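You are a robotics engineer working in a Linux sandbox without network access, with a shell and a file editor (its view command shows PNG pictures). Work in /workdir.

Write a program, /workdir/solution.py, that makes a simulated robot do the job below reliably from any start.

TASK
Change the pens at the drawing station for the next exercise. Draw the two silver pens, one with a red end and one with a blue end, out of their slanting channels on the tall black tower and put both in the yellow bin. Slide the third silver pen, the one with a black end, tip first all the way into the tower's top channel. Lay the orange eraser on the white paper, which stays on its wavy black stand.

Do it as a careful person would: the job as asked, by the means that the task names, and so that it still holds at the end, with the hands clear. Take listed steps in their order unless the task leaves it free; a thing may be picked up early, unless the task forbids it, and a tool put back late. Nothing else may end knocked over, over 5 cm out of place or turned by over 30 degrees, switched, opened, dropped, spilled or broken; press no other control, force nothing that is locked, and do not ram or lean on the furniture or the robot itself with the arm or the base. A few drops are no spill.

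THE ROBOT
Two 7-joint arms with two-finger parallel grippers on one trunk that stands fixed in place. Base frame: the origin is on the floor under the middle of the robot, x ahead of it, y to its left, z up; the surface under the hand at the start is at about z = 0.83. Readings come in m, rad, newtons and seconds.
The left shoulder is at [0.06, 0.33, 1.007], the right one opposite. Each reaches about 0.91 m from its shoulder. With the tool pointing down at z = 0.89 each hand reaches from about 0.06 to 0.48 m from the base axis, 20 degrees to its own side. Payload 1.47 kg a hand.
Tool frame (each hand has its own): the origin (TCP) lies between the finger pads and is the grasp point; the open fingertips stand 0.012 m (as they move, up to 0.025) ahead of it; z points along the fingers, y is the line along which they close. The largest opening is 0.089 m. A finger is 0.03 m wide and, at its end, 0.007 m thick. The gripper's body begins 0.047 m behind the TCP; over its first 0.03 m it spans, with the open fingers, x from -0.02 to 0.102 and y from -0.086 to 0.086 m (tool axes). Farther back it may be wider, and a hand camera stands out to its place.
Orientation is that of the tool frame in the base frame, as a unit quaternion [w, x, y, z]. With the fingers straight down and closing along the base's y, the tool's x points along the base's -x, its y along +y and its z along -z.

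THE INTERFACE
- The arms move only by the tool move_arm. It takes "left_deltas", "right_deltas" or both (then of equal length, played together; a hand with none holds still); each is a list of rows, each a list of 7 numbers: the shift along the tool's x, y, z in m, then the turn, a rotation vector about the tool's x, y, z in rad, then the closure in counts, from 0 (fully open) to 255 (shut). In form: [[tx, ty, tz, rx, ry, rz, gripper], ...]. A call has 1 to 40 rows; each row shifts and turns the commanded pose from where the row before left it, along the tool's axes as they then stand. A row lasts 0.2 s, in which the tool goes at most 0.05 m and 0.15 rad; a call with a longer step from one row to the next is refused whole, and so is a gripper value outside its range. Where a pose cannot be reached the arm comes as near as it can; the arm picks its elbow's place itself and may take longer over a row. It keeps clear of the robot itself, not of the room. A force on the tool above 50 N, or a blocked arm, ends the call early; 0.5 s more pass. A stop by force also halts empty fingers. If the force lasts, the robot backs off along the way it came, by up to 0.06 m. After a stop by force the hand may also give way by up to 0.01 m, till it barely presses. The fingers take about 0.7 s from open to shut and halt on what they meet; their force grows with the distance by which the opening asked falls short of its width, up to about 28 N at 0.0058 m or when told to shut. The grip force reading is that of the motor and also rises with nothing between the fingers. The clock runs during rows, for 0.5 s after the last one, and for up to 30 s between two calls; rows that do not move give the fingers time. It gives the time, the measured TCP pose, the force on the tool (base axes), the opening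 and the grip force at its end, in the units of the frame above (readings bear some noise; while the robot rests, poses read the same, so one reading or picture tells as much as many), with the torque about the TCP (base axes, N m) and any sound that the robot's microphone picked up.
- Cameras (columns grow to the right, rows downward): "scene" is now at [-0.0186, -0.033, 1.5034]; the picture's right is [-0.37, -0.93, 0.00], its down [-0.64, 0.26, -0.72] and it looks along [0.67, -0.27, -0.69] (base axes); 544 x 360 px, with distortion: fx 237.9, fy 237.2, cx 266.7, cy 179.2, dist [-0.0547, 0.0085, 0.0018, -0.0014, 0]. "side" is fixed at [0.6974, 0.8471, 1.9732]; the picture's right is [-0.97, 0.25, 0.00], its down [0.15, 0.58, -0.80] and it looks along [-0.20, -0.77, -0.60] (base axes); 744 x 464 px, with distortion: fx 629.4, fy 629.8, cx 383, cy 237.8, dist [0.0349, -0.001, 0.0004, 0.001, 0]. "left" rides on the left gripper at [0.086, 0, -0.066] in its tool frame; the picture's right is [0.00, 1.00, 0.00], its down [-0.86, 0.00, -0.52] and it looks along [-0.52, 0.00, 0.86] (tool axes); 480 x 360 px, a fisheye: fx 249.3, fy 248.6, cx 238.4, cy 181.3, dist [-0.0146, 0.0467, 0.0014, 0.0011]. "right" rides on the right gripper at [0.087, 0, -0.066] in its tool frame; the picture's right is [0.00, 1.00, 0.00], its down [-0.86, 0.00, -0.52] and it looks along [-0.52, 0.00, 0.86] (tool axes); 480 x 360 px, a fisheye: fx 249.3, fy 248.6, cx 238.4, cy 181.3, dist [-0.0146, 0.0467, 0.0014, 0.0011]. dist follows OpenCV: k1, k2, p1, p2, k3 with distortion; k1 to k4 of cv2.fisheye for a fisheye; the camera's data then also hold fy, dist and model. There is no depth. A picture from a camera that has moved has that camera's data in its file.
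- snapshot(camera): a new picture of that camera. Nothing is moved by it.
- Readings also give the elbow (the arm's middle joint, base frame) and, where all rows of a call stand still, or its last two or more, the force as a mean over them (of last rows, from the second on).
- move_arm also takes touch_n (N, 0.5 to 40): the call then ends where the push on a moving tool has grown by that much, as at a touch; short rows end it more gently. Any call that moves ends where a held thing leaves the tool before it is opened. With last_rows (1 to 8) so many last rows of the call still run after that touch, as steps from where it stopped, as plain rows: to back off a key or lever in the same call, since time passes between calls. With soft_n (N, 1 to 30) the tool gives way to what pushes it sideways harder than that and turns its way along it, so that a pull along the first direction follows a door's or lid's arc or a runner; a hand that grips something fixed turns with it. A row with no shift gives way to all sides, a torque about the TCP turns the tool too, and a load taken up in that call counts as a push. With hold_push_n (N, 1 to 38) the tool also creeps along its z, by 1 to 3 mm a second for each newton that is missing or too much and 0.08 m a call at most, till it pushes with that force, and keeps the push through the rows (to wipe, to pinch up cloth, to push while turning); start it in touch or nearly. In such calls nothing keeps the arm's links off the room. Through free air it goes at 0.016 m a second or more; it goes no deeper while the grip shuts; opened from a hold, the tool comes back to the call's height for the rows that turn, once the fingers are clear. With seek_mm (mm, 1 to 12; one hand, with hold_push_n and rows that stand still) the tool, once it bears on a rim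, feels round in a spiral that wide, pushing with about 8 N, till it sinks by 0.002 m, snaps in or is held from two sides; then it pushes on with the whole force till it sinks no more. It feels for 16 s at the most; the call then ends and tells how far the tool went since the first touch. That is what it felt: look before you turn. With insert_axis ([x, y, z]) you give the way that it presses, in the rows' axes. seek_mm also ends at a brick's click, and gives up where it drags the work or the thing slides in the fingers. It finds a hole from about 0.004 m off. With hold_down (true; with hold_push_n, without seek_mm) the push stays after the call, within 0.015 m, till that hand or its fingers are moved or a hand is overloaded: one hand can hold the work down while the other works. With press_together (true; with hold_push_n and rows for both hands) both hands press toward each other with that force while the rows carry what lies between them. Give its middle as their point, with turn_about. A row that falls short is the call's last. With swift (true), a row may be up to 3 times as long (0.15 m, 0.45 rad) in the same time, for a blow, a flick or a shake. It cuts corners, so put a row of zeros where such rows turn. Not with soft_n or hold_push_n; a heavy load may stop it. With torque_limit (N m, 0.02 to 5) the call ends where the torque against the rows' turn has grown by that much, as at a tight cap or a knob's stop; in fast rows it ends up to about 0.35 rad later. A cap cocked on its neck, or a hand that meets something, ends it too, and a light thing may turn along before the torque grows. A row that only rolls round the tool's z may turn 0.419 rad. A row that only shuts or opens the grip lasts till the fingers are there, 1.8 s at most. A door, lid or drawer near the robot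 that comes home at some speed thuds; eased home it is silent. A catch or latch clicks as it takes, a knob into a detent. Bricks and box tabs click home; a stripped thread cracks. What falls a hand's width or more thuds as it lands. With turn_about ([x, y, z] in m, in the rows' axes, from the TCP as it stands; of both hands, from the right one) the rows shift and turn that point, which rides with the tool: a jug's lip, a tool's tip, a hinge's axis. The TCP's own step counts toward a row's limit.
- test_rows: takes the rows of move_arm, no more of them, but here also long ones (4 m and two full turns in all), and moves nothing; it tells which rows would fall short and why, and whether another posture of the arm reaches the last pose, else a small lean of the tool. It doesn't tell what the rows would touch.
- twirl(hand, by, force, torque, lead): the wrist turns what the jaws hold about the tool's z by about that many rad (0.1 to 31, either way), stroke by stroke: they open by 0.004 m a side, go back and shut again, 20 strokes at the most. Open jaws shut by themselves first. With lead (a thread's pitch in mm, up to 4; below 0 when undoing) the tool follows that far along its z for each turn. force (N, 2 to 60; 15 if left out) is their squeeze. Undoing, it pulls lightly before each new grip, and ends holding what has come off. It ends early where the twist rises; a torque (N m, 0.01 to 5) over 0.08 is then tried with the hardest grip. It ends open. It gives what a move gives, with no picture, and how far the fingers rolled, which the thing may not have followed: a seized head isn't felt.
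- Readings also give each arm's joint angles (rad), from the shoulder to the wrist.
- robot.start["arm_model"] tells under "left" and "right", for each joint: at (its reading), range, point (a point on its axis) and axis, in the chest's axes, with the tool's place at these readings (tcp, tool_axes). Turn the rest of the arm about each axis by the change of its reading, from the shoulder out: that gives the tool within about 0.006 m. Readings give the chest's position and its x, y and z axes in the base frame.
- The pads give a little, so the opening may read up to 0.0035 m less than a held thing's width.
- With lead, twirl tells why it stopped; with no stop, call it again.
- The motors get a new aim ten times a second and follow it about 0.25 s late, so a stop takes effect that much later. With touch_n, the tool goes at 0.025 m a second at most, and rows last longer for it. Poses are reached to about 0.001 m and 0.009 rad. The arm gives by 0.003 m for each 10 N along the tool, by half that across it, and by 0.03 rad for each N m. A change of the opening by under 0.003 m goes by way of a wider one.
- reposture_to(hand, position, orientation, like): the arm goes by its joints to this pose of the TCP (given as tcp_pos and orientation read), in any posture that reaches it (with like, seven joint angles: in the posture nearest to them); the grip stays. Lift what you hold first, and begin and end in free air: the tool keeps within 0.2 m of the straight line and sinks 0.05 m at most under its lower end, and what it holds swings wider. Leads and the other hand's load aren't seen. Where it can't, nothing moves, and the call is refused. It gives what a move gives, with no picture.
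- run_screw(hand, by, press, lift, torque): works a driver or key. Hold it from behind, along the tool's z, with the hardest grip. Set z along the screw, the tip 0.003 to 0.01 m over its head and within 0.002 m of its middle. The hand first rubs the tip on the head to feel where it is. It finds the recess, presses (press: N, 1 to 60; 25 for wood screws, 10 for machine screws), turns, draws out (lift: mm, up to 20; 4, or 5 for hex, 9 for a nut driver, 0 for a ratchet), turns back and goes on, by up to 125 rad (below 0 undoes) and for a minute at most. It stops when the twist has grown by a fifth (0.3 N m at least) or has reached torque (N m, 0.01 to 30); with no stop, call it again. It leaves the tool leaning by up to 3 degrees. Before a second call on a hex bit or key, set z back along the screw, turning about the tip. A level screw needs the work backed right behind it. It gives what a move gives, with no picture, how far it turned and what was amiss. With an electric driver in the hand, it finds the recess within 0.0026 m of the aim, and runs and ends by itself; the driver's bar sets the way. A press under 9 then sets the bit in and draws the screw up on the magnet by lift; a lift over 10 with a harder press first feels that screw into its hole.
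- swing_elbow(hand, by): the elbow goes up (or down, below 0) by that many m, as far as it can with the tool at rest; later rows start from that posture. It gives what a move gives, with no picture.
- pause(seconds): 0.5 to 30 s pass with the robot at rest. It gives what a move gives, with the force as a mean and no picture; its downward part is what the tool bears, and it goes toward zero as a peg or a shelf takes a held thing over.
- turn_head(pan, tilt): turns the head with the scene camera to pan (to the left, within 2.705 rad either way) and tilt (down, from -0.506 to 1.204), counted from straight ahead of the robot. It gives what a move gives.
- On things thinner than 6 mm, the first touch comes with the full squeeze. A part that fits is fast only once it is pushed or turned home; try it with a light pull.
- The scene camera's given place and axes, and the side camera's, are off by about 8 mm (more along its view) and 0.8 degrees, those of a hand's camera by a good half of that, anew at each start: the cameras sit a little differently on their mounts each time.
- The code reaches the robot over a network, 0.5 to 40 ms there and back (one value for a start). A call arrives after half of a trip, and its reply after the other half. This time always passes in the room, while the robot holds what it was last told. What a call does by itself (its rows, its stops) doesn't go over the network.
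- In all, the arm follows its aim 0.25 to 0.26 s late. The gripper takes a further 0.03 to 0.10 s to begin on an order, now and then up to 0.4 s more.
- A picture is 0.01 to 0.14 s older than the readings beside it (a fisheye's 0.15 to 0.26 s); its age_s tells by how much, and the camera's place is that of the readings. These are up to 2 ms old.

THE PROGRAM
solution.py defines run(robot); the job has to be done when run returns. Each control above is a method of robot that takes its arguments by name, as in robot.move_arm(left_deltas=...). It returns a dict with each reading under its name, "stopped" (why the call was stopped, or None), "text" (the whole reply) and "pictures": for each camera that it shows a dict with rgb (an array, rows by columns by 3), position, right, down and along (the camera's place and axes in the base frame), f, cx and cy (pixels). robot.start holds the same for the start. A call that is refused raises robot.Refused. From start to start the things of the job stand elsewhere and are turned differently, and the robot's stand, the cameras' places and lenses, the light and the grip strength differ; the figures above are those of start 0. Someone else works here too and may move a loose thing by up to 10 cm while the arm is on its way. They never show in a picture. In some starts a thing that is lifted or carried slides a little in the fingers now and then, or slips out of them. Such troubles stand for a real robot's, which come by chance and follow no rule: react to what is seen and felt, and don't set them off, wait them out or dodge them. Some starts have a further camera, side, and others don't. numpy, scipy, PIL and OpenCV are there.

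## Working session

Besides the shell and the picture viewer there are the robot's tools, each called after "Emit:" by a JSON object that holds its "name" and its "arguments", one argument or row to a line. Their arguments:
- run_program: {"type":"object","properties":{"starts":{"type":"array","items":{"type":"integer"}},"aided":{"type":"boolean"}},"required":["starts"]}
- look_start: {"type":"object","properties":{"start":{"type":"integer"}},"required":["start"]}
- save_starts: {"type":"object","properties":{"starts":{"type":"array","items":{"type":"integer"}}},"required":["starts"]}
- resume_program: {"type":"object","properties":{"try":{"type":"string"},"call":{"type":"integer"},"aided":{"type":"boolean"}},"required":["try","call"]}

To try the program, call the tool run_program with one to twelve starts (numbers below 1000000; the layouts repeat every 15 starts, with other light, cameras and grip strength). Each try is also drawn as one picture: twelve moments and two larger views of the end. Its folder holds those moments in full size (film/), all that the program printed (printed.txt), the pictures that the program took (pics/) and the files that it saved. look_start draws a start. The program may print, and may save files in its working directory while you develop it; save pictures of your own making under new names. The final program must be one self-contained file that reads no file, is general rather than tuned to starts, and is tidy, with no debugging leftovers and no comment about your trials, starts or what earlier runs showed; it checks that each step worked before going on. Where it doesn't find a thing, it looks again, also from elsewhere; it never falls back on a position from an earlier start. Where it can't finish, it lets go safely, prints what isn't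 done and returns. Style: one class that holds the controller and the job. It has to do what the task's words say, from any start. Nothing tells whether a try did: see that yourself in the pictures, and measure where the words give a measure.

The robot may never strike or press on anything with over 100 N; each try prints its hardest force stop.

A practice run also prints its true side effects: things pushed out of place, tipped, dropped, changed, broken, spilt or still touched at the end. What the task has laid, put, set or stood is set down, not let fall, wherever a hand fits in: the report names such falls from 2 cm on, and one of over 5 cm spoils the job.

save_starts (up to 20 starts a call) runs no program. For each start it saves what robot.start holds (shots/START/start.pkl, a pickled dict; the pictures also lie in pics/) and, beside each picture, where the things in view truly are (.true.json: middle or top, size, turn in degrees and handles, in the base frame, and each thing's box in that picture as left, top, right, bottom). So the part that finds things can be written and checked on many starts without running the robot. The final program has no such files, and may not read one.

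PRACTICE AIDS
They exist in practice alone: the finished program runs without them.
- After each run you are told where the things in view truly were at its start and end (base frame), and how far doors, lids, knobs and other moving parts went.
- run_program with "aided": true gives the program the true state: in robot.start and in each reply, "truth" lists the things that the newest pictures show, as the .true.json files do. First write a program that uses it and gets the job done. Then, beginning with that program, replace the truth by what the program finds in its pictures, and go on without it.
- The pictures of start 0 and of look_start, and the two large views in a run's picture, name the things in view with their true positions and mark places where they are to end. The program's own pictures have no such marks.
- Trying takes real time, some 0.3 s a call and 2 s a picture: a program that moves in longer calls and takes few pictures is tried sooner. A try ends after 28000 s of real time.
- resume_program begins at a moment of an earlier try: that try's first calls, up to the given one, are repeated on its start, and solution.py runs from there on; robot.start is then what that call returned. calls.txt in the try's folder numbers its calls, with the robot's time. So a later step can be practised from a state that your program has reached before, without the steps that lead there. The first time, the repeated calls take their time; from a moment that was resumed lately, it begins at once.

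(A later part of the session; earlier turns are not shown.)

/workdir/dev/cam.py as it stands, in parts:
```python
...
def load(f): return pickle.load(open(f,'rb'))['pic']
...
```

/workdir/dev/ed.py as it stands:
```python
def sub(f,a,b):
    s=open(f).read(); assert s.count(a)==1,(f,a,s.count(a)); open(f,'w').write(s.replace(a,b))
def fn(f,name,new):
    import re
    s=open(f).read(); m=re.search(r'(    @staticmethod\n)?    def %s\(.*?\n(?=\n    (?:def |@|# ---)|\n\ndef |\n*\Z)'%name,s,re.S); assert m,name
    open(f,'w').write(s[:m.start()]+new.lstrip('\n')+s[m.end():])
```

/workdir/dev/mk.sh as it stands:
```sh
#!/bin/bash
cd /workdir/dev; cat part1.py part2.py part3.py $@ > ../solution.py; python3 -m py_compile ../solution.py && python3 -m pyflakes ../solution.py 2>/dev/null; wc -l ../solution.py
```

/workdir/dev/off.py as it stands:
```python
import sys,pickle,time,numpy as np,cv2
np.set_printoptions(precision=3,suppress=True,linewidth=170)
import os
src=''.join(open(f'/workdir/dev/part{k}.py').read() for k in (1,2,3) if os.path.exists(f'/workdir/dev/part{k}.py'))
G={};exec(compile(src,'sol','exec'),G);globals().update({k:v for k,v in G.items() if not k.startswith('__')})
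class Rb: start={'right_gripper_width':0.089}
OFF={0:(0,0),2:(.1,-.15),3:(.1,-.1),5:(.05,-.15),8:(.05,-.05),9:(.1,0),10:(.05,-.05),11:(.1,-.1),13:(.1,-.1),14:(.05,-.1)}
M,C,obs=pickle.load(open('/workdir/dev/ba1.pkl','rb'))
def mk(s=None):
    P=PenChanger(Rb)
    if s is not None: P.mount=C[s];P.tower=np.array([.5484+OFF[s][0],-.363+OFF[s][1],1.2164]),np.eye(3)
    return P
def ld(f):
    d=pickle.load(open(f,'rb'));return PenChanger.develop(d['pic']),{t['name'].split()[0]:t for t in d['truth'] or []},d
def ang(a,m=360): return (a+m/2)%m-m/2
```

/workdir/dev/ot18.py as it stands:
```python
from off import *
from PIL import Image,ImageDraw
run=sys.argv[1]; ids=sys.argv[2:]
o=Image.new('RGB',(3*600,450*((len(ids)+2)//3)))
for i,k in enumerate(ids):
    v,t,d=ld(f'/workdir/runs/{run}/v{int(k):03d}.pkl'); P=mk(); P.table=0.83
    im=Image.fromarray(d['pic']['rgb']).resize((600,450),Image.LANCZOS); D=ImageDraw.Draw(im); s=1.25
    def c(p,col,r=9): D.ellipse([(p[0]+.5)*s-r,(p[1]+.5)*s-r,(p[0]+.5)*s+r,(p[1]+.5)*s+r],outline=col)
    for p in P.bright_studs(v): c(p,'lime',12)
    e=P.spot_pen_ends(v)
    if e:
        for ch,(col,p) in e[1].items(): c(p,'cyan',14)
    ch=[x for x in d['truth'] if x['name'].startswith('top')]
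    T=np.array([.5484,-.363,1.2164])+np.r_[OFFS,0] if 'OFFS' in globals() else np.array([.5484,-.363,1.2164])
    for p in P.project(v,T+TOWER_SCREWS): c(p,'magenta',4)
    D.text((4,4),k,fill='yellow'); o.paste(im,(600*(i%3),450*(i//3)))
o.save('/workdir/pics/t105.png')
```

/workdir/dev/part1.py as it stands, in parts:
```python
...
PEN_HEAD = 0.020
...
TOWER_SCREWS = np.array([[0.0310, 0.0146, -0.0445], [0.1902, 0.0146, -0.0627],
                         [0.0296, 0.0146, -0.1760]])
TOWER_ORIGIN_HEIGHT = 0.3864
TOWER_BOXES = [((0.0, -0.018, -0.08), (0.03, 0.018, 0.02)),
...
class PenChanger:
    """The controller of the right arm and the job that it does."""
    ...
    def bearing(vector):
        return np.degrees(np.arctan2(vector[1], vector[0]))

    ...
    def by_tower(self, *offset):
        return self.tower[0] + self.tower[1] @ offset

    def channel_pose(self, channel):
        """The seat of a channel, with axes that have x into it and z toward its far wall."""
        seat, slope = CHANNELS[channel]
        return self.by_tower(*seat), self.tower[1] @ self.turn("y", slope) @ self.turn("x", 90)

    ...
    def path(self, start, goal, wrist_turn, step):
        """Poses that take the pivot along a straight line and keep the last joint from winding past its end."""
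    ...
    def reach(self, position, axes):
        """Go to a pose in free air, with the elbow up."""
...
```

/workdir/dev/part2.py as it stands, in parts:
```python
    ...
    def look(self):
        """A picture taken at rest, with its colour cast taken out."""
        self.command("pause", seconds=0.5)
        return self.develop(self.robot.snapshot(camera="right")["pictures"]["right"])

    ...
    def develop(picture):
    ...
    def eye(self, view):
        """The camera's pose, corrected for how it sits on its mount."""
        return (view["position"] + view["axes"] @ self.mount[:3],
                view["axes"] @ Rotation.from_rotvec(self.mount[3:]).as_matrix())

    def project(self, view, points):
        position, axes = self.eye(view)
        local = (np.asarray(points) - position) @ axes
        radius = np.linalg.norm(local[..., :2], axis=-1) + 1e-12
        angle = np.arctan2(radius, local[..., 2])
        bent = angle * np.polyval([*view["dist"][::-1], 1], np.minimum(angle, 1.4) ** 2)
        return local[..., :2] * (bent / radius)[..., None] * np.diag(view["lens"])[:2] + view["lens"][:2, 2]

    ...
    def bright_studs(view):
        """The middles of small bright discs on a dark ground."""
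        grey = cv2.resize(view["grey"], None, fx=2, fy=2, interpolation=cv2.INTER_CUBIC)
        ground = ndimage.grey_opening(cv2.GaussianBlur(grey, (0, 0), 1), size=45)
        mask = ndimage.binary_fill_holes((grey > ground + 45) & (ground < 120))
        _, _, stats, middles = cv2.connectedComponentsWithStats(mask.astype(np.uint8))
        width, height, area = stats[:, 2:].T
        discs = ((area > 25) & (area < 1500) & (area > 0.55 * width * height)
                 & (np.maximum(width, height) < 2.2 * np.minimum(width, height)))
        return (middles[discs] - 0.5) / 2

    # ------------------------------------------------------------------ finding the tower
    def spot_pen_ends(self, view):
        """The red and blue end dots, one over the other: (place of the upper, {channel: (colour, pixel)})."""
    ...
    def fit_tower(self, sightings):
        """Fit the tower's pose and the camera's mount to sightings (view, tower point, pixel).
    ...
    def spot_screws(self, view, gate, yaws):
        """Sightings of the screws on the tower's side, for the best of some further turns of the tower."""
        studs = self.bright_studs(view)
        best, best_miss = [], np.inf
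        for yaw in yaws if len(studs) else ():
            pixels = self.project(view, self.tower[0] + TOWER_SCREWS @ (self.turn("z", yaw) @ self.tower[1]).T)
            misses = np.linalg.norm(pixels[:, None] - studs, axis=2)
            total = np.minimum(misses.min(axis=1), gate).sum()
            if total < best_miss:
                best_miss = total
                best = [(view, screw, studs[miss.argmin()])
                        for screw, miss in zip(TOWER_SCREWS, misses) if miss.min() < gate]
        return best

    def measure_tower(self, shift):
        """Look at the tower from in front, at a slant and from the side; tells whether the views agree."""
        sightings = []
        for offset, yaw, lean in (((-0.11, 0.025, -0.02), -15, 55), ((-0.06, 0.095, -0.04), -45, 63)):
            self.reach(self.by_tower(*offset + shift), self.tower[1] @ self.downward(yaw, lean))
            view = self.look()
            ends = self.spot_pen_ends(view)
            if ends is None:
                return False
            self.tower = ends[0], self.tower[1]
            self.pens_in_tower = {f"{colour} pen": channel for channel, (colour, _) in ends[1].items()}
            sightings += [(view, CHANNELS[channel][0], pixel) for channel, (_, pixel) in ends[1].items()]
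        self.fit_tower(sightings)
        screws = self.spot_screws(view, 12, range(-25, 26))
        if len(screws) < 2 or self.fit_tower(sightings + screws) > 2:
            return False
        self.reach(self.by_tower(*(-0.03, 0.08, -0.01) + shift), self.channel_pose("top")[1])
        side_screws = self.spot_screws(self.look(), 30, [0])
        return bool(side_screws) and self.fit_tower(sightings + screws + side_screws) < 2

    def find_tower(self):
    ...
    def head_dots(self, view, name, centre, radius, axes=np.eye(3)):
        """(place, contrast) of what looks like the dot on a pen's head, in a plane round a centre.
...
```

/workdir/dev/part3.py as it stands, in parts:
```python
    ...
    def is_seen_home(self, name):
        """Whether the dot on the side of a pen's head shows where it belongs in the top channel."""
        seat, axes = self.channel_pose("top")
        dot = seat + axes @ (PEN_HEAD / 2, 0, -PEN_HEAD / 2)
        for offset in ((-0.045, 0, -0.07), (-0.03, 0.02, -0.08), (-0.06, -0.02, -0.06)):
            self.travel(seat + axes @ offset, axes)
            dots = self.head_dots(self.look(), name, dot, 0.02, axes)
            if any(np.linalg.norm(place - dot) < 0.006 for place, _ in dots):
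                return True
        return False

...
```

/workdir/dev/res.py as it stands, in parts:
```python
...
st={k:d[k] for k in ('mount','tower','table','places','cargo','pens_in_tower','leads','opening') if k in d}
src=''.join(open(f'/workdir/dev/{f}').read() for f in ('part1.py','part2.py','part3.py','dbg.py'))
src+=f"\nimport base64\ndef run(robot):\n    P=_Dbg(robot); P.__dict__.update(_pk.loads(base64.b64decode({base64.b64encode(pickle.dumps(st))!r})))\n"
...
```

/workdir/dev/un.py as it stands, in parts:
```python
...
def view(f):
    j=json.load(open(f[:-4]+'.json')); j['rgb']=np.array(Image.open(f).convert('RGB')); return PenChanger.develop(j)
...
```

View /workdir/pics/t105.png

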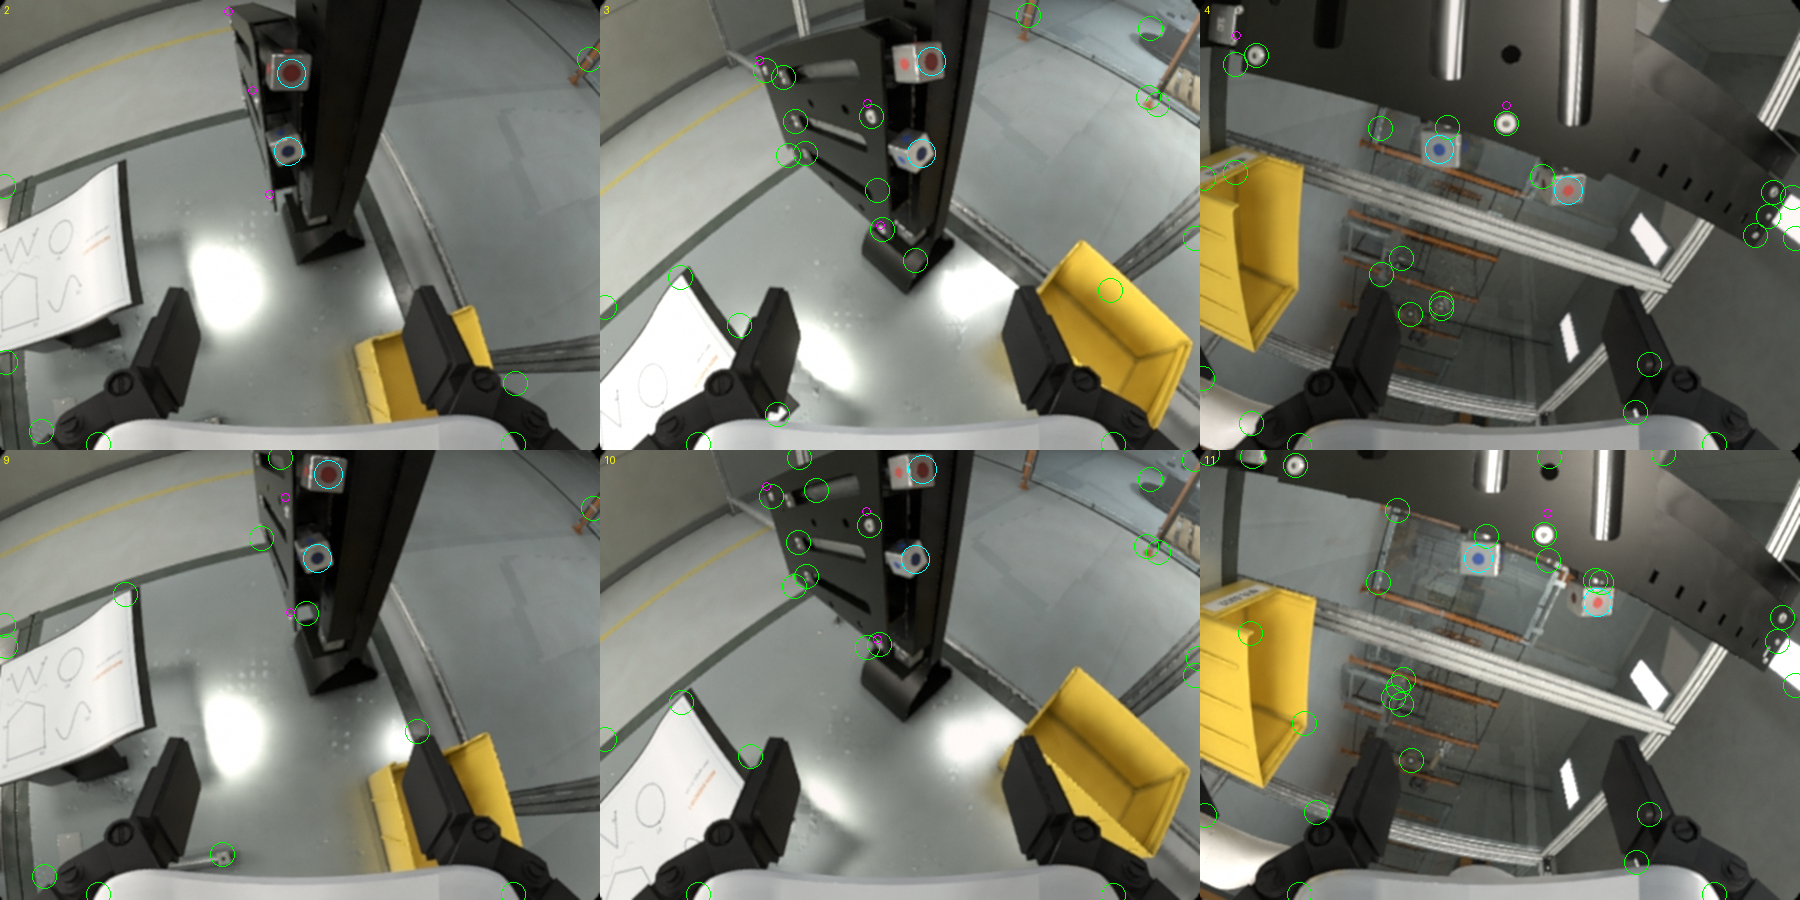

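```bash
cd /workdir/dev; cat > tw0.py <<'E'
from off import *
import glob
sets=[]
for lg in sorted(glob.glob('/workdir/runs/0*/log.txt')):
    d=os.path.dirname(lg); looks=[l.split()[2:4] for l in open(lg) if ' LOOK ' in l]
    cur=[];
    for w in looks+[['x','end']]:
        if len(w)<2: continue
        v,who=w
        if who=='measure_tower' and cur: cur.append(v)
        else:
            if len(cur)==4: sets.append([f'{d}/{x}.pkl' for x in cur])
            cur=[v] if who=='find_tower' else []
out=[];seen=set()
for s in sets:
    ds=[pickle.load(open(f,'rb')) for f in s]
    ch=[t for d in ds for t in d['truth'] or [] if t['name'].startswith('red')]
    if not ch: continue
    key=(s[0].split('/')[3].split('_')[1],s[0][-8:])
    if key in seen: continue
    seen.add(key)
    T=np.array(ch[0]['centre'])-[0.625,-0.365,1.187]; T=np.round(T/0.05)*0.05+[.5484,-.363,1.2164]
    out.append((s[0].split('/')[3]+s[0][-8:-4],[d['pic'] for d in ds],T))
pickle.dump(out,open('tw.pkl','wb')); print(len(out))
E
python3 tw0.py; cat > tw1.py <<'E'
from off import *
S=pickle.load(open('tw.pkl','rb'))
def trial(pics):
    P=mk(); vs=[P.develop(p) for p in pics]; P.tower=P.spot_pen_ends(vs[0])[0],np.eye(3)
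    it=iter(vs[1:]); P.look=lambda: next(it); P.reach=lambda *a: None
    res=[]; f=P.fit_tower
    def ft(s): r=f(s); res.append((len(s),r)); return r
    P.fit_tower=ft
    return P,P.measure_tower(np.zeros(3)),res,vs
if __name__=='__main__':
    for n,pics,T in S:
        t=time.time();P,ok,res,vs=trial(pics)
        print(n[4:],ok,(1000*(P.tower[0]-T)).round(1),round(P.bearing(P.tower[1][:,0]),1),res[-1][0],round(res[-1][1],2),(1000*P.mount).round(),round(time.time()-t,1))
E
python3 tw1.py | sed 's/\[ */[/g; s/  */ /g'
```

```text
47
start0v001 True [-0.3 0.6 0. ] -0.1 9 0.22 [2. 2. -8. -0. 2. 3.] 0.7
start11v001 True [0.6 0.6 0.2] -0.0 9 0.36 [-2. 4. 2. 0. -6. 4.] 0.6
start2v001 True [-0.9 -1. 0.1] 0.0 9 0.27 [-2. -5. -6. 3. 0. -0.] 0.8
start3v001 True [-0.9 0.5 0.1] -0.2 9 0.35 [-3. 1. 0. 6. -2. -7.] 0.6
start5v001 True [0.4 -0.2 0.1] 0.1 9 0.39 [3. -2. 1. -3. -7. 12.] 0.7
start9v001 True [0.1 0.2 0.2] -0.1 9 0.24 [1. -3. -1. -2. -3. -3.] 0.6
start1v001 True [0.8 -1.3 0.1] 0.3 8 0.29 [3. 1. -1. 2. 5. -4.] 0.6
start12v001 True [0.8 -0.3 0.2] 0.1 9 0.22 [1. -2. 6. -0. 3. 1.] 0.5
start4v001 True [-0.3 0.4 -0. ] -0.1 9 0.27 [2. 1. -5. 0. -6. 8.] 0.7
start6v001 True [-0.7 -0.1 0.3] 0.3 9 0.27 [-0. 1. 7. -5. 3. 1.] 0.5
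start7v001 True [0.9 -0.7 0.3] 0.2 9 0.15 [4. -3. -2. -1. 1. 3.] 0.5
start8v001 True [-0.1 0.7 0. ] 0.1 9 0.23 [-2. 2. -4. 3. -1. 3.] 0.5
start15v001 True [-1.3 0.4 -0. ] -0.0 9 0.31 [7. 2. -15. 6. 2. 2.] 0.5
start16v001 True [-1.4 -0.6 0.2] 0.0 9 0.37 [-3. 2. -7. 2. -3. 1.] 0.5
start17v001 True [0.3 0.3 0.5] 0.2 9 0.22 [-2. -3. 3. -2. 7. -4.] 0.5
start18v001 False [3.5 -2.3 -1.9] 0.7 9 5.62 [-0. -9. 5. -36. 7. -28.] 0.5
start18v005 False [0.8 -0.3 -0.1] -1.8 8 3.26 [-3. -7. 3. -28. 16. 12.] 0.5
start18v009 True [-0.2 -1.4 0.3] 0.2 9 0.37 [-0. 2. -8. -9. 8. 1.] 0.6
start19v001 True [0.8 -1.3 0.6] -0.1 9 0.32 [4. -3. -4. -4. -8. 7.] 0.5
start20v001 True [-0.9 0.7 0.3] -0.1 8 0.23 [5. -2. 2. -5. 1. 2.] 0.5
start21v001 True [0.4 -1.8 0.3] 0.1 9 0.23 [-4. 2. -2. -2. 3. -1.] 0.5
start22v001 True [-0.6 -0. 0.6] 0.0 9 0.23 [1. 3. -6. -1. 3. 0.] 0.7
start23v001 True [0.2 1. 0.2] 0.3 9 0.29 [-0. 2. 5. -1. 3. -1.] 0.5
start24v001 True [-0.5 0.8 -0. ] 0.3 8 0.26 [-1. 3. 4. -4. 2. -3.] 0.5
start25v001 True [-0.8 -0.1 0.4] 0.3 9 0.53 [1. 5. 3. -7. 3. 3.] 0.5
start26v001 True [0.6 0. 0. ] -0.1 9 0.4 [-1. 1. 1. -6. 1. -2.] 0.5
start27v001 True [0.2 -0.8 0.5] 0.0 8 0.19 [3. 1. -5. -5. 5. 2.] 0.5
start28v001 True [0.6 -0.7 0.1] -0.1 9 0.3 [1. 2. 2. -3. 3. -5.] 0.5
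start29v001 True [-0.7 -1. 0.2] 0.2 9 0.36 [1. 1. 4. 3. 2. 3.] 0.5
start30v001 True [-0.2 -1.3 -0. ] -0.1 9 0.22 [-1. 1. -2. 1. -4. 2.] 0.5
start31v001 True [-0.4 0. 0.5] 0.1 9 0.22 [-0. 2. 0. -4. 3. -1.] 0.5
start32v001 True [-0.9 -1.4 0.3] -0.0 9 0.27 [-4. 1. -6. -8. 2. 4.] 0.5
start33v001 True [-1. -1.7 0.3] -0.0 8 0.29 [-2. -0. -4. -5. -4. 12.] 0.6
start34v001 True [1.3 -0.6 0.2] 0.2 9 0.26 [4. -4. -3. 0. -6. 12.] 0.6
start104v001 True [-0.3 -1.1 0.2] 0.1 9 0.26 [-8. 6. 1. -3. 1. -2.] 0.6
start105v001 False [-3.7 -3.2 -3.6] -1.1 8 2.28 [4. -4. -8. -12. -4. 27.] 0.7
start105v008 True [-5.9 -7.2 -13.6] -0.4 8 1.63 [8. 3. -1. -2. -2. 15.] 0.6
start106v001 True [0.2 0.2 0.3] -0.0 9 0.41 [-3. 2. 2. -0. -9. 2.] 0.5
start107v001 True [0.7 -1.8 0.6] 0.1 9 0.17 [1. 0. 3. -4. -2. 10.] 0.5
start108v001 True [-1.2 -0.9 0.2] 0.1 8 0.16 [0. -1. -7. -2. -2. 6.] 0.5
start109v001 True [-1.7 -0.3 0. ] 0.1 9 0.17 [-3. 0. 3. -2. 2. 2.] 0.5
start110v001 True [-0.3 0.4 -0.1] 0.4 9 0.34 [7. 2. 3. 4. 2. 6.] 0.5
start111v001 True [-0.4 -0.4 0.6] 0.2 9 0.22 [-4. -1. 5. -6. 4. 4.] 0.5
start112v001 True [-1.4 -0.8 0.3] 0.1 9 0.16 [1. -4. 2. -2. 6. -1.] 0.5
start113v001 True [-0.3 0.6 0.3] 0.1 9 0.3 [2. -2. -4. 5. -1. -2.] 0.5
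start114v001 True [0.9 0.1 0.1] 0.3 8 0.37 [1. 0. 4. -1. 1. -2.] 0.5
start115v001 True [-1. -1. 0.3] 0.0 8 0.2 [-1. -1. -8. -2. -2. 5.] 0.5
```

```bash
cd /workdir/dev; cat > tw2.py <<'E'
from tw1 import *
def studs(view):
    grey = cv2.resize(view["grey"], None, fx=2, fy=2, interpolation=cv2.INTER_CUBIC)
    ground = ndimage.grey_opening(cv2.GaussianBlur(grey, (0, 0), 1), size=45)
    mask = ndimage.binary_fill_holes((grey > ground + 45) & (ground < 120))
    _, _, stats, middles = cv2.connectedComponentsWithStats(mask.astype(np.uint8))
    width, height, area = stats[:, 2:].T
    discs = ((area > 25) & (area < 1500) & (area > 0.55 * width * height)& (np.maximum(width, height) < 2.2 * np.minimum(width, height)))
    return np.c_[(middles[discs] - 0.5) / 2,area[discs]/4]
R={};F={}
for n,pics,T in S:
    P,ok,res,vs=trial(pics)
    if not ok or res[-1][1]>1: continue
    for vi in (2,3):
        v=vs[vi]; st=studs(v)
        for k,sc in enumerate(TOWER_SCREWS):
            p=P.by_tower(*sc); px=P.project(v,p); sight=p-P.eye(v)[0]; d=np.linalg.norm(sight)
            m=np.linalg.norm(st[:,:2]-px,axis=1); size=np.sqrt(st[:,2])*d/249*1000
            inside=(px>3).all() and px[0]<477
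            if m.min()<1.5: R.setdefault((vi,k),[]).append(size[m.argmin()])
            elif inside: R.setdefault((vi,k,'miss'),[]).append(1)
            F.setdefault((vi,k),[]).extend(size[(m>=1.5)&(m<(12 if vi==2 else 40))])
for k in R: print(k,len(R[k]),np.percentile(R[k],[0,10,50,90,100]).round(1),'false',np.sort(F.get(k,[])).round(1)[-14:],len(F.get(k,[])))
E
python3 tw2.py; python3 ot18.py 018_start18 2 3 4 6 7 8
```

```text
(2, 0) 43 [6.6 6.9 7.1 7.4 7.6] false [] 0
(2, 1) 43 [5.3 5.6 6.1 6.3 6.4] false [] 0
(2, 2) 35 [7.1 7.3 7.7 8.1 8.4] false [] 0
(3, 0) 43 [7.9 8.1 8.3 8.5 8.9] false [2.6 2.7 2.8 2.8 2.8 3.  3.2 3.3 3.5 4.5 4.8 5.  5.3 5.8] 35
(3, 2) 43 [ 9.3  9.4  9.6 10.  10.3] false [ 6.9  8.3  9.6 10.8 11.4 11.6 13.  13.2 13.5 13.8 14.  14.5 14.6 14.7] 20
(2, 2, 'miss') 8 [1. 1. 1. 1. 1.] false [] 0
```

View /workdir/pics/t105.png

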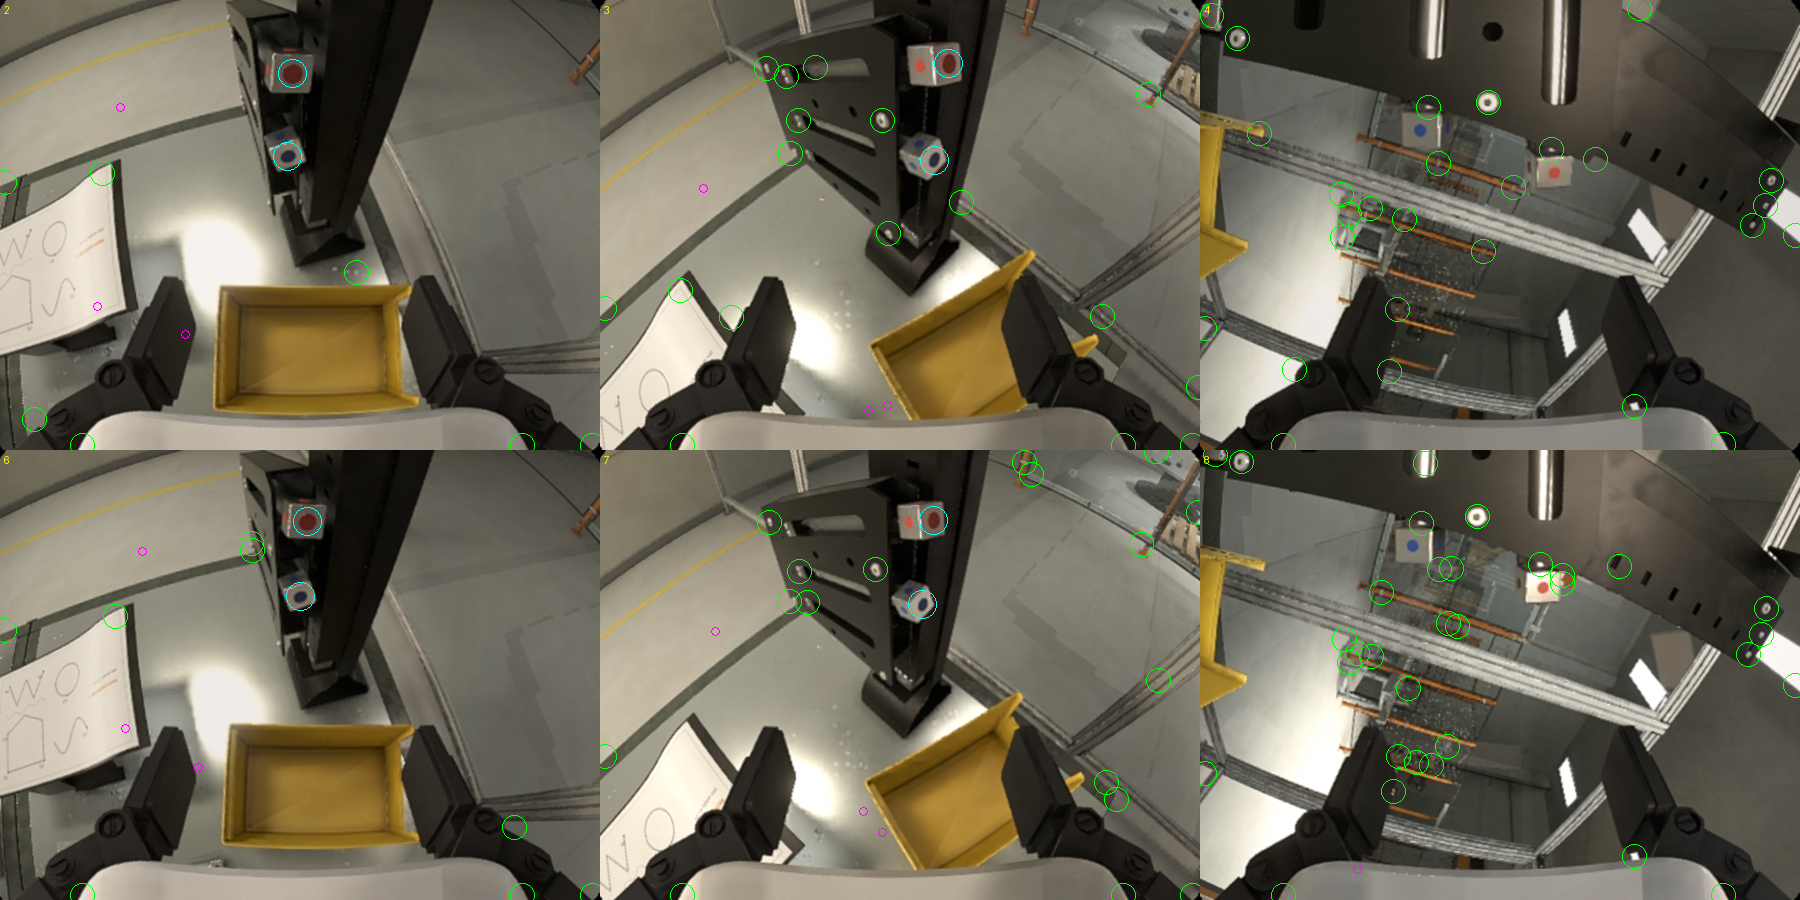

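```bash
cd /workdir/dev; python3 - <<'E'
from ed import *
sub('part2.py','''        """The middles of small bright discs on a dark ground."""''','''        """Rows of (column, row, area) of the small bright discs on a dark ground."""''')
sub('part2.py','''        return (middles[discs] - 0.5) / 2
''','''        return np.c_[(middles[discs] - 0.5) / 2, area[discs] / 4]
''')
sub('part2.py','''        studs = self.bright_studs(view)
        best, best_miss''','''        studs = self.bright_studs(view)[:, :2]
        best, best_miss''')
sub('part2.py','''    def measure_tower(self, shift):''','''    def spot_first_screw(self, view):
        """The sighting of the screw by the channels' mouths, told by its size where it is seen face on."""
        screw, studs = self.by_tower(*TOWER_SCREWS[0]), self.bright_studs(view)
        sizes = np.sqrt(studs[:, 2]) * np.linalg.norm(screw - self.eye(view)[0]) / view["lens"][0, 0]
        misses = np.linalg.norm(studs[:, :2] - self.project(view, screw), axis=1)
        misses[np.abs(sizes / TOWER_SCREW_SIZE - 1) > 0.2] = np.inf
        return [(view, TOWER_SCREWS[0], studs[k, :2]) for k in np.argsort(misses)[:1] if misses[k] < 45]

    def measure_tower(self, shift):''')
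sub('part2.py','''        if len(screws) < 2 or self.fit_tower(sightings + screws) > 2:
            return False
        self.reach(self.by_tower(*(-0.03, 0.08, -0.01) + shift), self.channel_pose("top")[1])
        side_screws = self.spot_screws(self.look(), 30, [0])
        return bool(side_screws) and self.fit_tower(sightings + screws + side_screws) < 2
''','''        sightings += screws
        if len(screws) < 2 or self.fit_tower(sightings) > 1:
            return False
        self.reach(self.by_tower(*(-0.03, 0.08, -0.01) + shift), self.channel_pose("top")[1])
        view = self.look()
        first = self.spot_first_screw(view)
        return (bool(first) and self.fit_tower(sightings + first) < 1
                and self.fit_tower(sightings + self.spot_screws(view, 6, [0])) < 1)
''')
sub('part1.py','''TOWER_ORIGIN_HEIGHT =''','''TOWER_SCREW_SIZE = 0.0083
TOWER_ORIGIN_HEIGHT =''')
E
cat > tw3.py <<'E'
from tw1 import *
E=[];N=[]
for n,pics,T in S:
    P,ok,res,vs=trial(pics); e=1000*(P.tower[0]-T); E.append(e); N.append(res[-1][0])
    if not ok or abs(e).max()>1.9 or res[-1][1]>0.45 or n[4:12] in('start105','start18v'): print(n,ok,e.round(1),[(a,round(float(b),2)) for a,b in res],(1000*P.mount).round())
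print(np.std(E,axis=0),np.abs(E).max(axis=0),np.bincount(N))
E
python3 tw3.py; echo only first; sed 's/^E=\[\]/PenChanger_ss=PenChanger.spot_screws\nPenChanger.spot_screws=lambda s,v,g,y: PenChanger_ss(s,v,g,y)[:1 if g==6 else 9]\nE=[]/' tw3.py > tw4.py; python3 tw4.py | tail -1
```

```text
018_start18v001 True [ 0.4 -2.   0.4] [(4, 0.11), (7, 0.21), (8, 0.24), (9, 0.37)] [ -0.   1.  -8. -11.   8.  -0.]
018_start18v005 True [ 0.3 -1.4  0.5] [(4, 0.09), (6, 0.19), (7, 0.33), (8, 0.4)] [  0.   1.  -7. -10.   5.  -0.]
018_start18v009 True [-0.2 -1.4  0.3] [(4, 0.15), (7, 0.26), (8, 0.27), (9, 0.37)] [-0.  2. -8. -9.  8.  1.]
019_start25v001 True [-0.8 -0.1  0.4] [(4, 0.16), (7, 0.18), (8, 0.34), (9, 0.53)] [ 1.  5.  3. -7.  3.  3.]
027_start105v001 True [-0.9 -0.1  0. ] [(4, 0.12), (7, 0.23), (8, 0.28), (9, 0.4)] [ -1.  -1. -14.   4.  -1.   2.]
027_start105v008 True [-0.7 -0.4  0.4] [(4, 0.1), (7, 0.18), (8, 0.19), (9, 0.29)] [ -1.  -2. -15.   4.   1.   3.]
[0.718 0.796 0.182] [1.659 1.987 0.599] [ 0  0  0  0  0  0  0  0  9 38]
only first
[0.724 0.796 0.214] [1.682 2.079 0.667] [ 0  0  0  0  0  0  0  9 38]
```

```bash
cd /workdir/dev; python3 - <<'E'
from off import *
from PIL import Image,ImageDraw
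o=Image.new('RGB',(1800,450))
for i,k in enumerate((16,17,18)):
    v,t,d=ld(f'/workdir/runs/027_start111/v{k:03d}.pkl'); P=mk(); P.mount=d['mount'];P.tower=d['tower']
    seat,axes=P.channel_pose('top'); dot=seat+axes@(PEN_HEAD/2,0,-PEN_HEAD/2)
    im=Image.fromarray(d['pic']['rgb']).resize((600,450),Image.LANCZOS); D=ImageDraw.Draw(im); p=(P.project(v,dot)+.5)*1.25
    D.ellipse([p[0]-2,p[1]-2,p[0]+2,p[1]+2],outline='magenta'); o.paste(im,(600*i,0))
    print([( ((a-dot)@axes*1000).round(1),round(float(c),2)) for a,c in P.head_dots(v,'black pen',dot,0.02,axes)],[( ((a-dot)@axes*1000).round(1),round(float(c),2)) for a,c in P.head_dots(v,None,dot,0.02,axes)])
o.save('/workdir/pics/t111.png')
E
```

```text
[(array([ 2.3,  5.6, -0. ]), 0.63)] [(array([ 2.3,  5.6, -0. ]), 0.63), (array([-12.3, -17.1,  -0. ]), 0.11)]
[(array([ 2. ,  5.7, -0. ]), 0.5)] [(array([ 2. ,  5.7, -0. ]), 0.5)]
[(array([ 17.2, -18.3,   0. ]), 0.54), (array([ 0.5, 17.6,  0. ]), 0.27)] [(array([ 17.2, -18.3,   0. ]), 0.54), (array([ 2.1, -8.4, -0. ]), 0.32), (array([ 0.5, 17.6,  0. ]), 0.27)]
```

View /workdir/pics/t111.png

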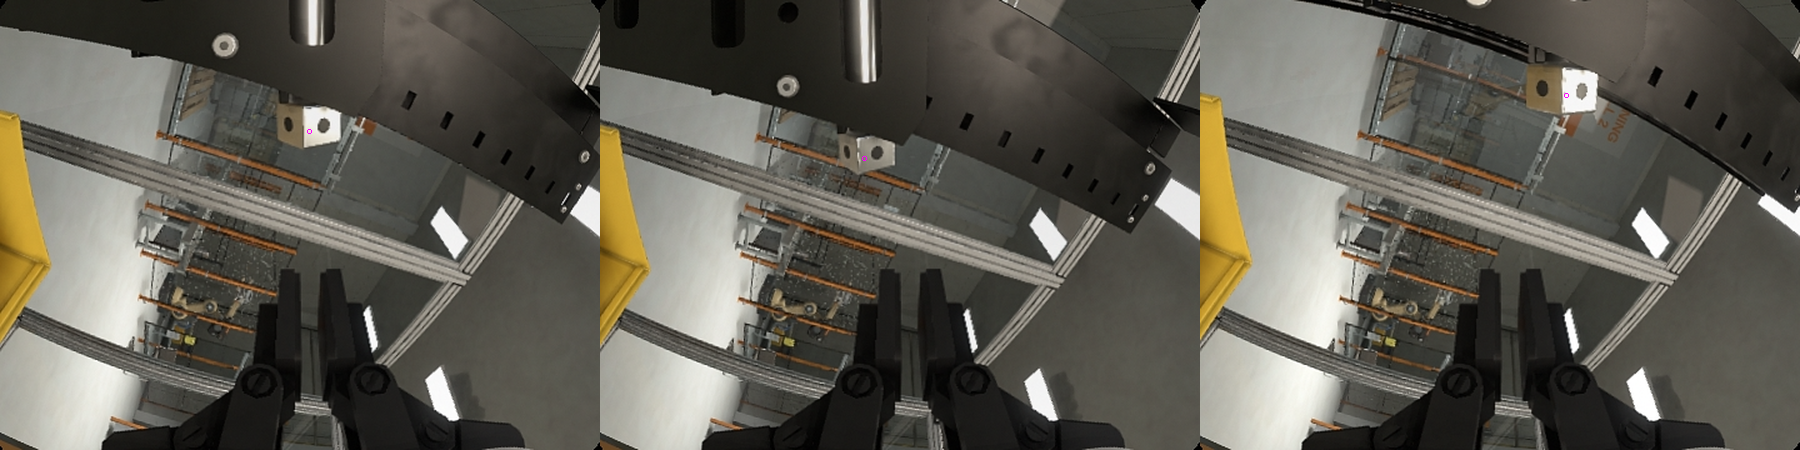

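```bash
cd /workdir/dev; python3 - <<'E'
from ed import *
sub('part3.py','''        """Whether the dot on the side of a pen's head shows where it belongs in the top channel."""''','''        """Whether a dot on the side of a pen's head, however that is rolled, shows at the top channel's seat."""''')
sub('part3.py','''            if any(np.linalg.norm(place - dot) < 0.006 for place, _ in dots):''','''            if any((np.abs((place - dot) @ axes)[:2] < (0.005, PEN_HEAD / 2)).all() for place, _ in dots):''')
E
cat > tw5.py <<'E'
from tw1 import *
rng=np.random.default_rng(1);E=[];bad=0
for rep in range(4):
  for n,pics,T in S:
    d=rng.normal(size=6)*[.003,.003,.006,.005,.005,.005]; Q=[]
    for p in pics:
        A=np.c_[p['right'],p['down'],p['along']]; B=A@Rotation.from_rotvec(d[3:]).as_matrix()
        Q.append(dict(p,position=p['position']+A@d[:3],right=B[:,0],down=B[:,1],along=B[:,2]))
    try: P,ok,res,vs=trial(Q)
    except TypeError: print(n,'no ends',(1000*d).round()); continue
    e=1000*(P.tower[0]-T)
    if ok: E.append(e)
    if not ok or abs(e).max()>2.6: print(n,ok,e.round(1),[(a,round(float(b),2)) for a,b in res],(1000*P.mount).round())
print(len(E),np.std(E,axis=0),np.abs(E).max(axis=0))
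E
python3 tw5.py
```

```text
027_start114v001 False [ 3.1  4.  16.9] [(4, 0.17), (6, 0.35)] [-2. -7.  4. -7.  7. -5.]
016_start6v001 False [ 1.   3.3 16. ] [(4, 0.14), (7, 0.29)] [ -4. -11.   7.  -7.   7.  -5.]
027_start110v001 False [ 1.8  4.3 15. ] [(4, 0.1), (7, 0.27)] [ 7.  1. -3.  6.  4. -1.]
011_start5v001 False [ 2.6  3.6 17. ] [(4, 0.19), (7, 0.47)] [  3. -10.   4.   1.  -9.   7.]
019_start23v001 False [ 2.7  4.8 16. ] [(4, 0.09), (7, 0.18)] [-2. -2.  1.  2.  4. -3.]
011_start2v001 False [ -4.3  -7.6 -27.2] [(4, 0.2), (7, 0.28)] [ 1.  8. -4.  2.  3. -1.]
027_start105v008 False [ 9.  -1.5  1.3] [(4, 0.92)] [  5. -30.  15.   7.   1.  -3.]
181 [0.719 0.811 0.19 ] [1.707 2.034 0.626]
```

```bash
cd /workdir/dev; grep -n 'def spot_first_screw' -A8 part2.py; cat > tw6.py <<'E'
from tw1 import *
rng=np.random.default_rng(1);E=[]
orig=PenChanger.spot_first_screw
info=[]
def sf(self,view):
    screw,studs=self.by_tower(*TOWER_SCREWS[0]),self.bright_studs(view)
    sizes=np.sqrt(studs[:,2])*np.linalg.norm(screw-self.eye(view)[0])/view['lens'][0,0]
    m=np.linalg.norm(studs[:,:2]-self.project(view,screw),axis=1)
    info[:]=[(round(float(a)),round(float(1000*b),1)) for a,b in sorted(zip(m,sizes)) if a<100 and b>0.005]
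    return orig(self,view)
PenChanger.spot_first_screw=sf
for rep in range(4):
  for n,pics,T in S:
    d=rng.normal(size=6)*[.003,.003,.006,.005,.005,.005]; Q=[]
    for p in pics:
        A=np.c_[p['right'],p['down'],p['along']]; B=A@Rotation.from_rotvec(d[3:]).as_matrix()
        Q.append(dict(p,position=p['position']+A@d[:3],right=B[:,0],down=B[:,1],along=B[:,2]))
    info[:]=[]
    P,ok,res,vs=trial(Q); e=1000*(P.tower[0]-T)
    if ok: E.append(e)
    if not ok or abs(e).max()>2.6: print(n,ok,e.round(1),[(a,round(float(b),2)) for a,b in res],(1000*d).round(),info)
print(len(E),np.std(E,axis=0),np.abs(E).max(axis=0))
E
python3 tw6.py
```

```text
139:    def spot_first_screw(self, view):
140-        """The sighting of the screw by the channels' mouths, told by its size where it is seen face on."""
141-        screw, studs = self.by_tower(*TOWER_SCREWS[0]), self.bright_studs(view)
142-        sizes = np.sqrt(studs[:, 2]) * np.linalg.norm(screw - self.eye(view)[0]) / view["lens"][0, 0]
143-        misses = np.linalg.norm(studs[:, :2] - self.project(view, screw), axis=1)
144-        misses[np.abs(sizes / TOWER_SCREW_SIZE - 1) > 0.2] = np.inf
145-        return [(view, TOWER_SCREWS[0], studs[k, :2]) for k in np.argsort(misses)[:1] if misses[k] < 45]
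146-
147-    def measure_tower(self, shift):
027_start114v001 False [ 3.1  4.  16.9] [(4, 0.17), (6, 0.35)] [ -2.   1. -15.  16.  -3.  -4.] [(51, 8.8)]
016_start6v001 False [ 1.   3.3 16. ] [(4, 0.14), (7, 0.29)] [  1.   5. -14.   1.  -5.   3.] [(48, 9.3)]
027_start110v001 False [ 1.8  4.3 15. ] [(4, 0.1), (7, 0.27)] [-4. -6. -8. -3. -3.  3.] [(46, 8.4), (84, 10.1)]
011_start5v001 False [ 2.6  3.6 17. ] [(4, 0.19), (7, 0.47)] [ -3.   0. -18.  -2.  -2.  -7.] [(50, 8.8)]
019_start23v001 False [ 2.7  4.8 16. ] [(4, 0.09), (7, 0.18)] [ -2.  -4. -10.  -3.  -3.  -3.] [(48, 8.5)]
011_start2v001 False [ -4.3  -7.6 -27.2] [(4, 0.2), (7, 0.28)] [ 5. -1. 23. -0. -2.  3.] [(80, 5.0), (85, 7.8)]
027_start105v008 False [ 9.  -1.5  1.3] [(4, 0.92)] [-5.  1.  8.  9.  3.  4.] []
181 [0.719 0.811 0.19 ] [1.707 2.034 0.626]
```

```bash
cd /workdir/dev; sed -i 's/if misses\[k\] < 45\]/if misses[k] < 100]/' part2.py; python3 tw6.py; python3 tw3.py | tail -1
```

```text
027_start105v008 False [ 9.  -1.5  1.3] [(4, 0.92)] [-5.  1.  8.  9.  3.  4.] []
187 [0.715 0.813 0.189] [1.707 2.034 0.626]
[0.718 0.796 0.182] [1.659 1.987 0.599] [ 0  0  0  0  0  0  0  0  9 38]
```

```bash
cd /workdir/dev; ./mk.sh dbg.py
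```

```text
1412 ../solution.py
```

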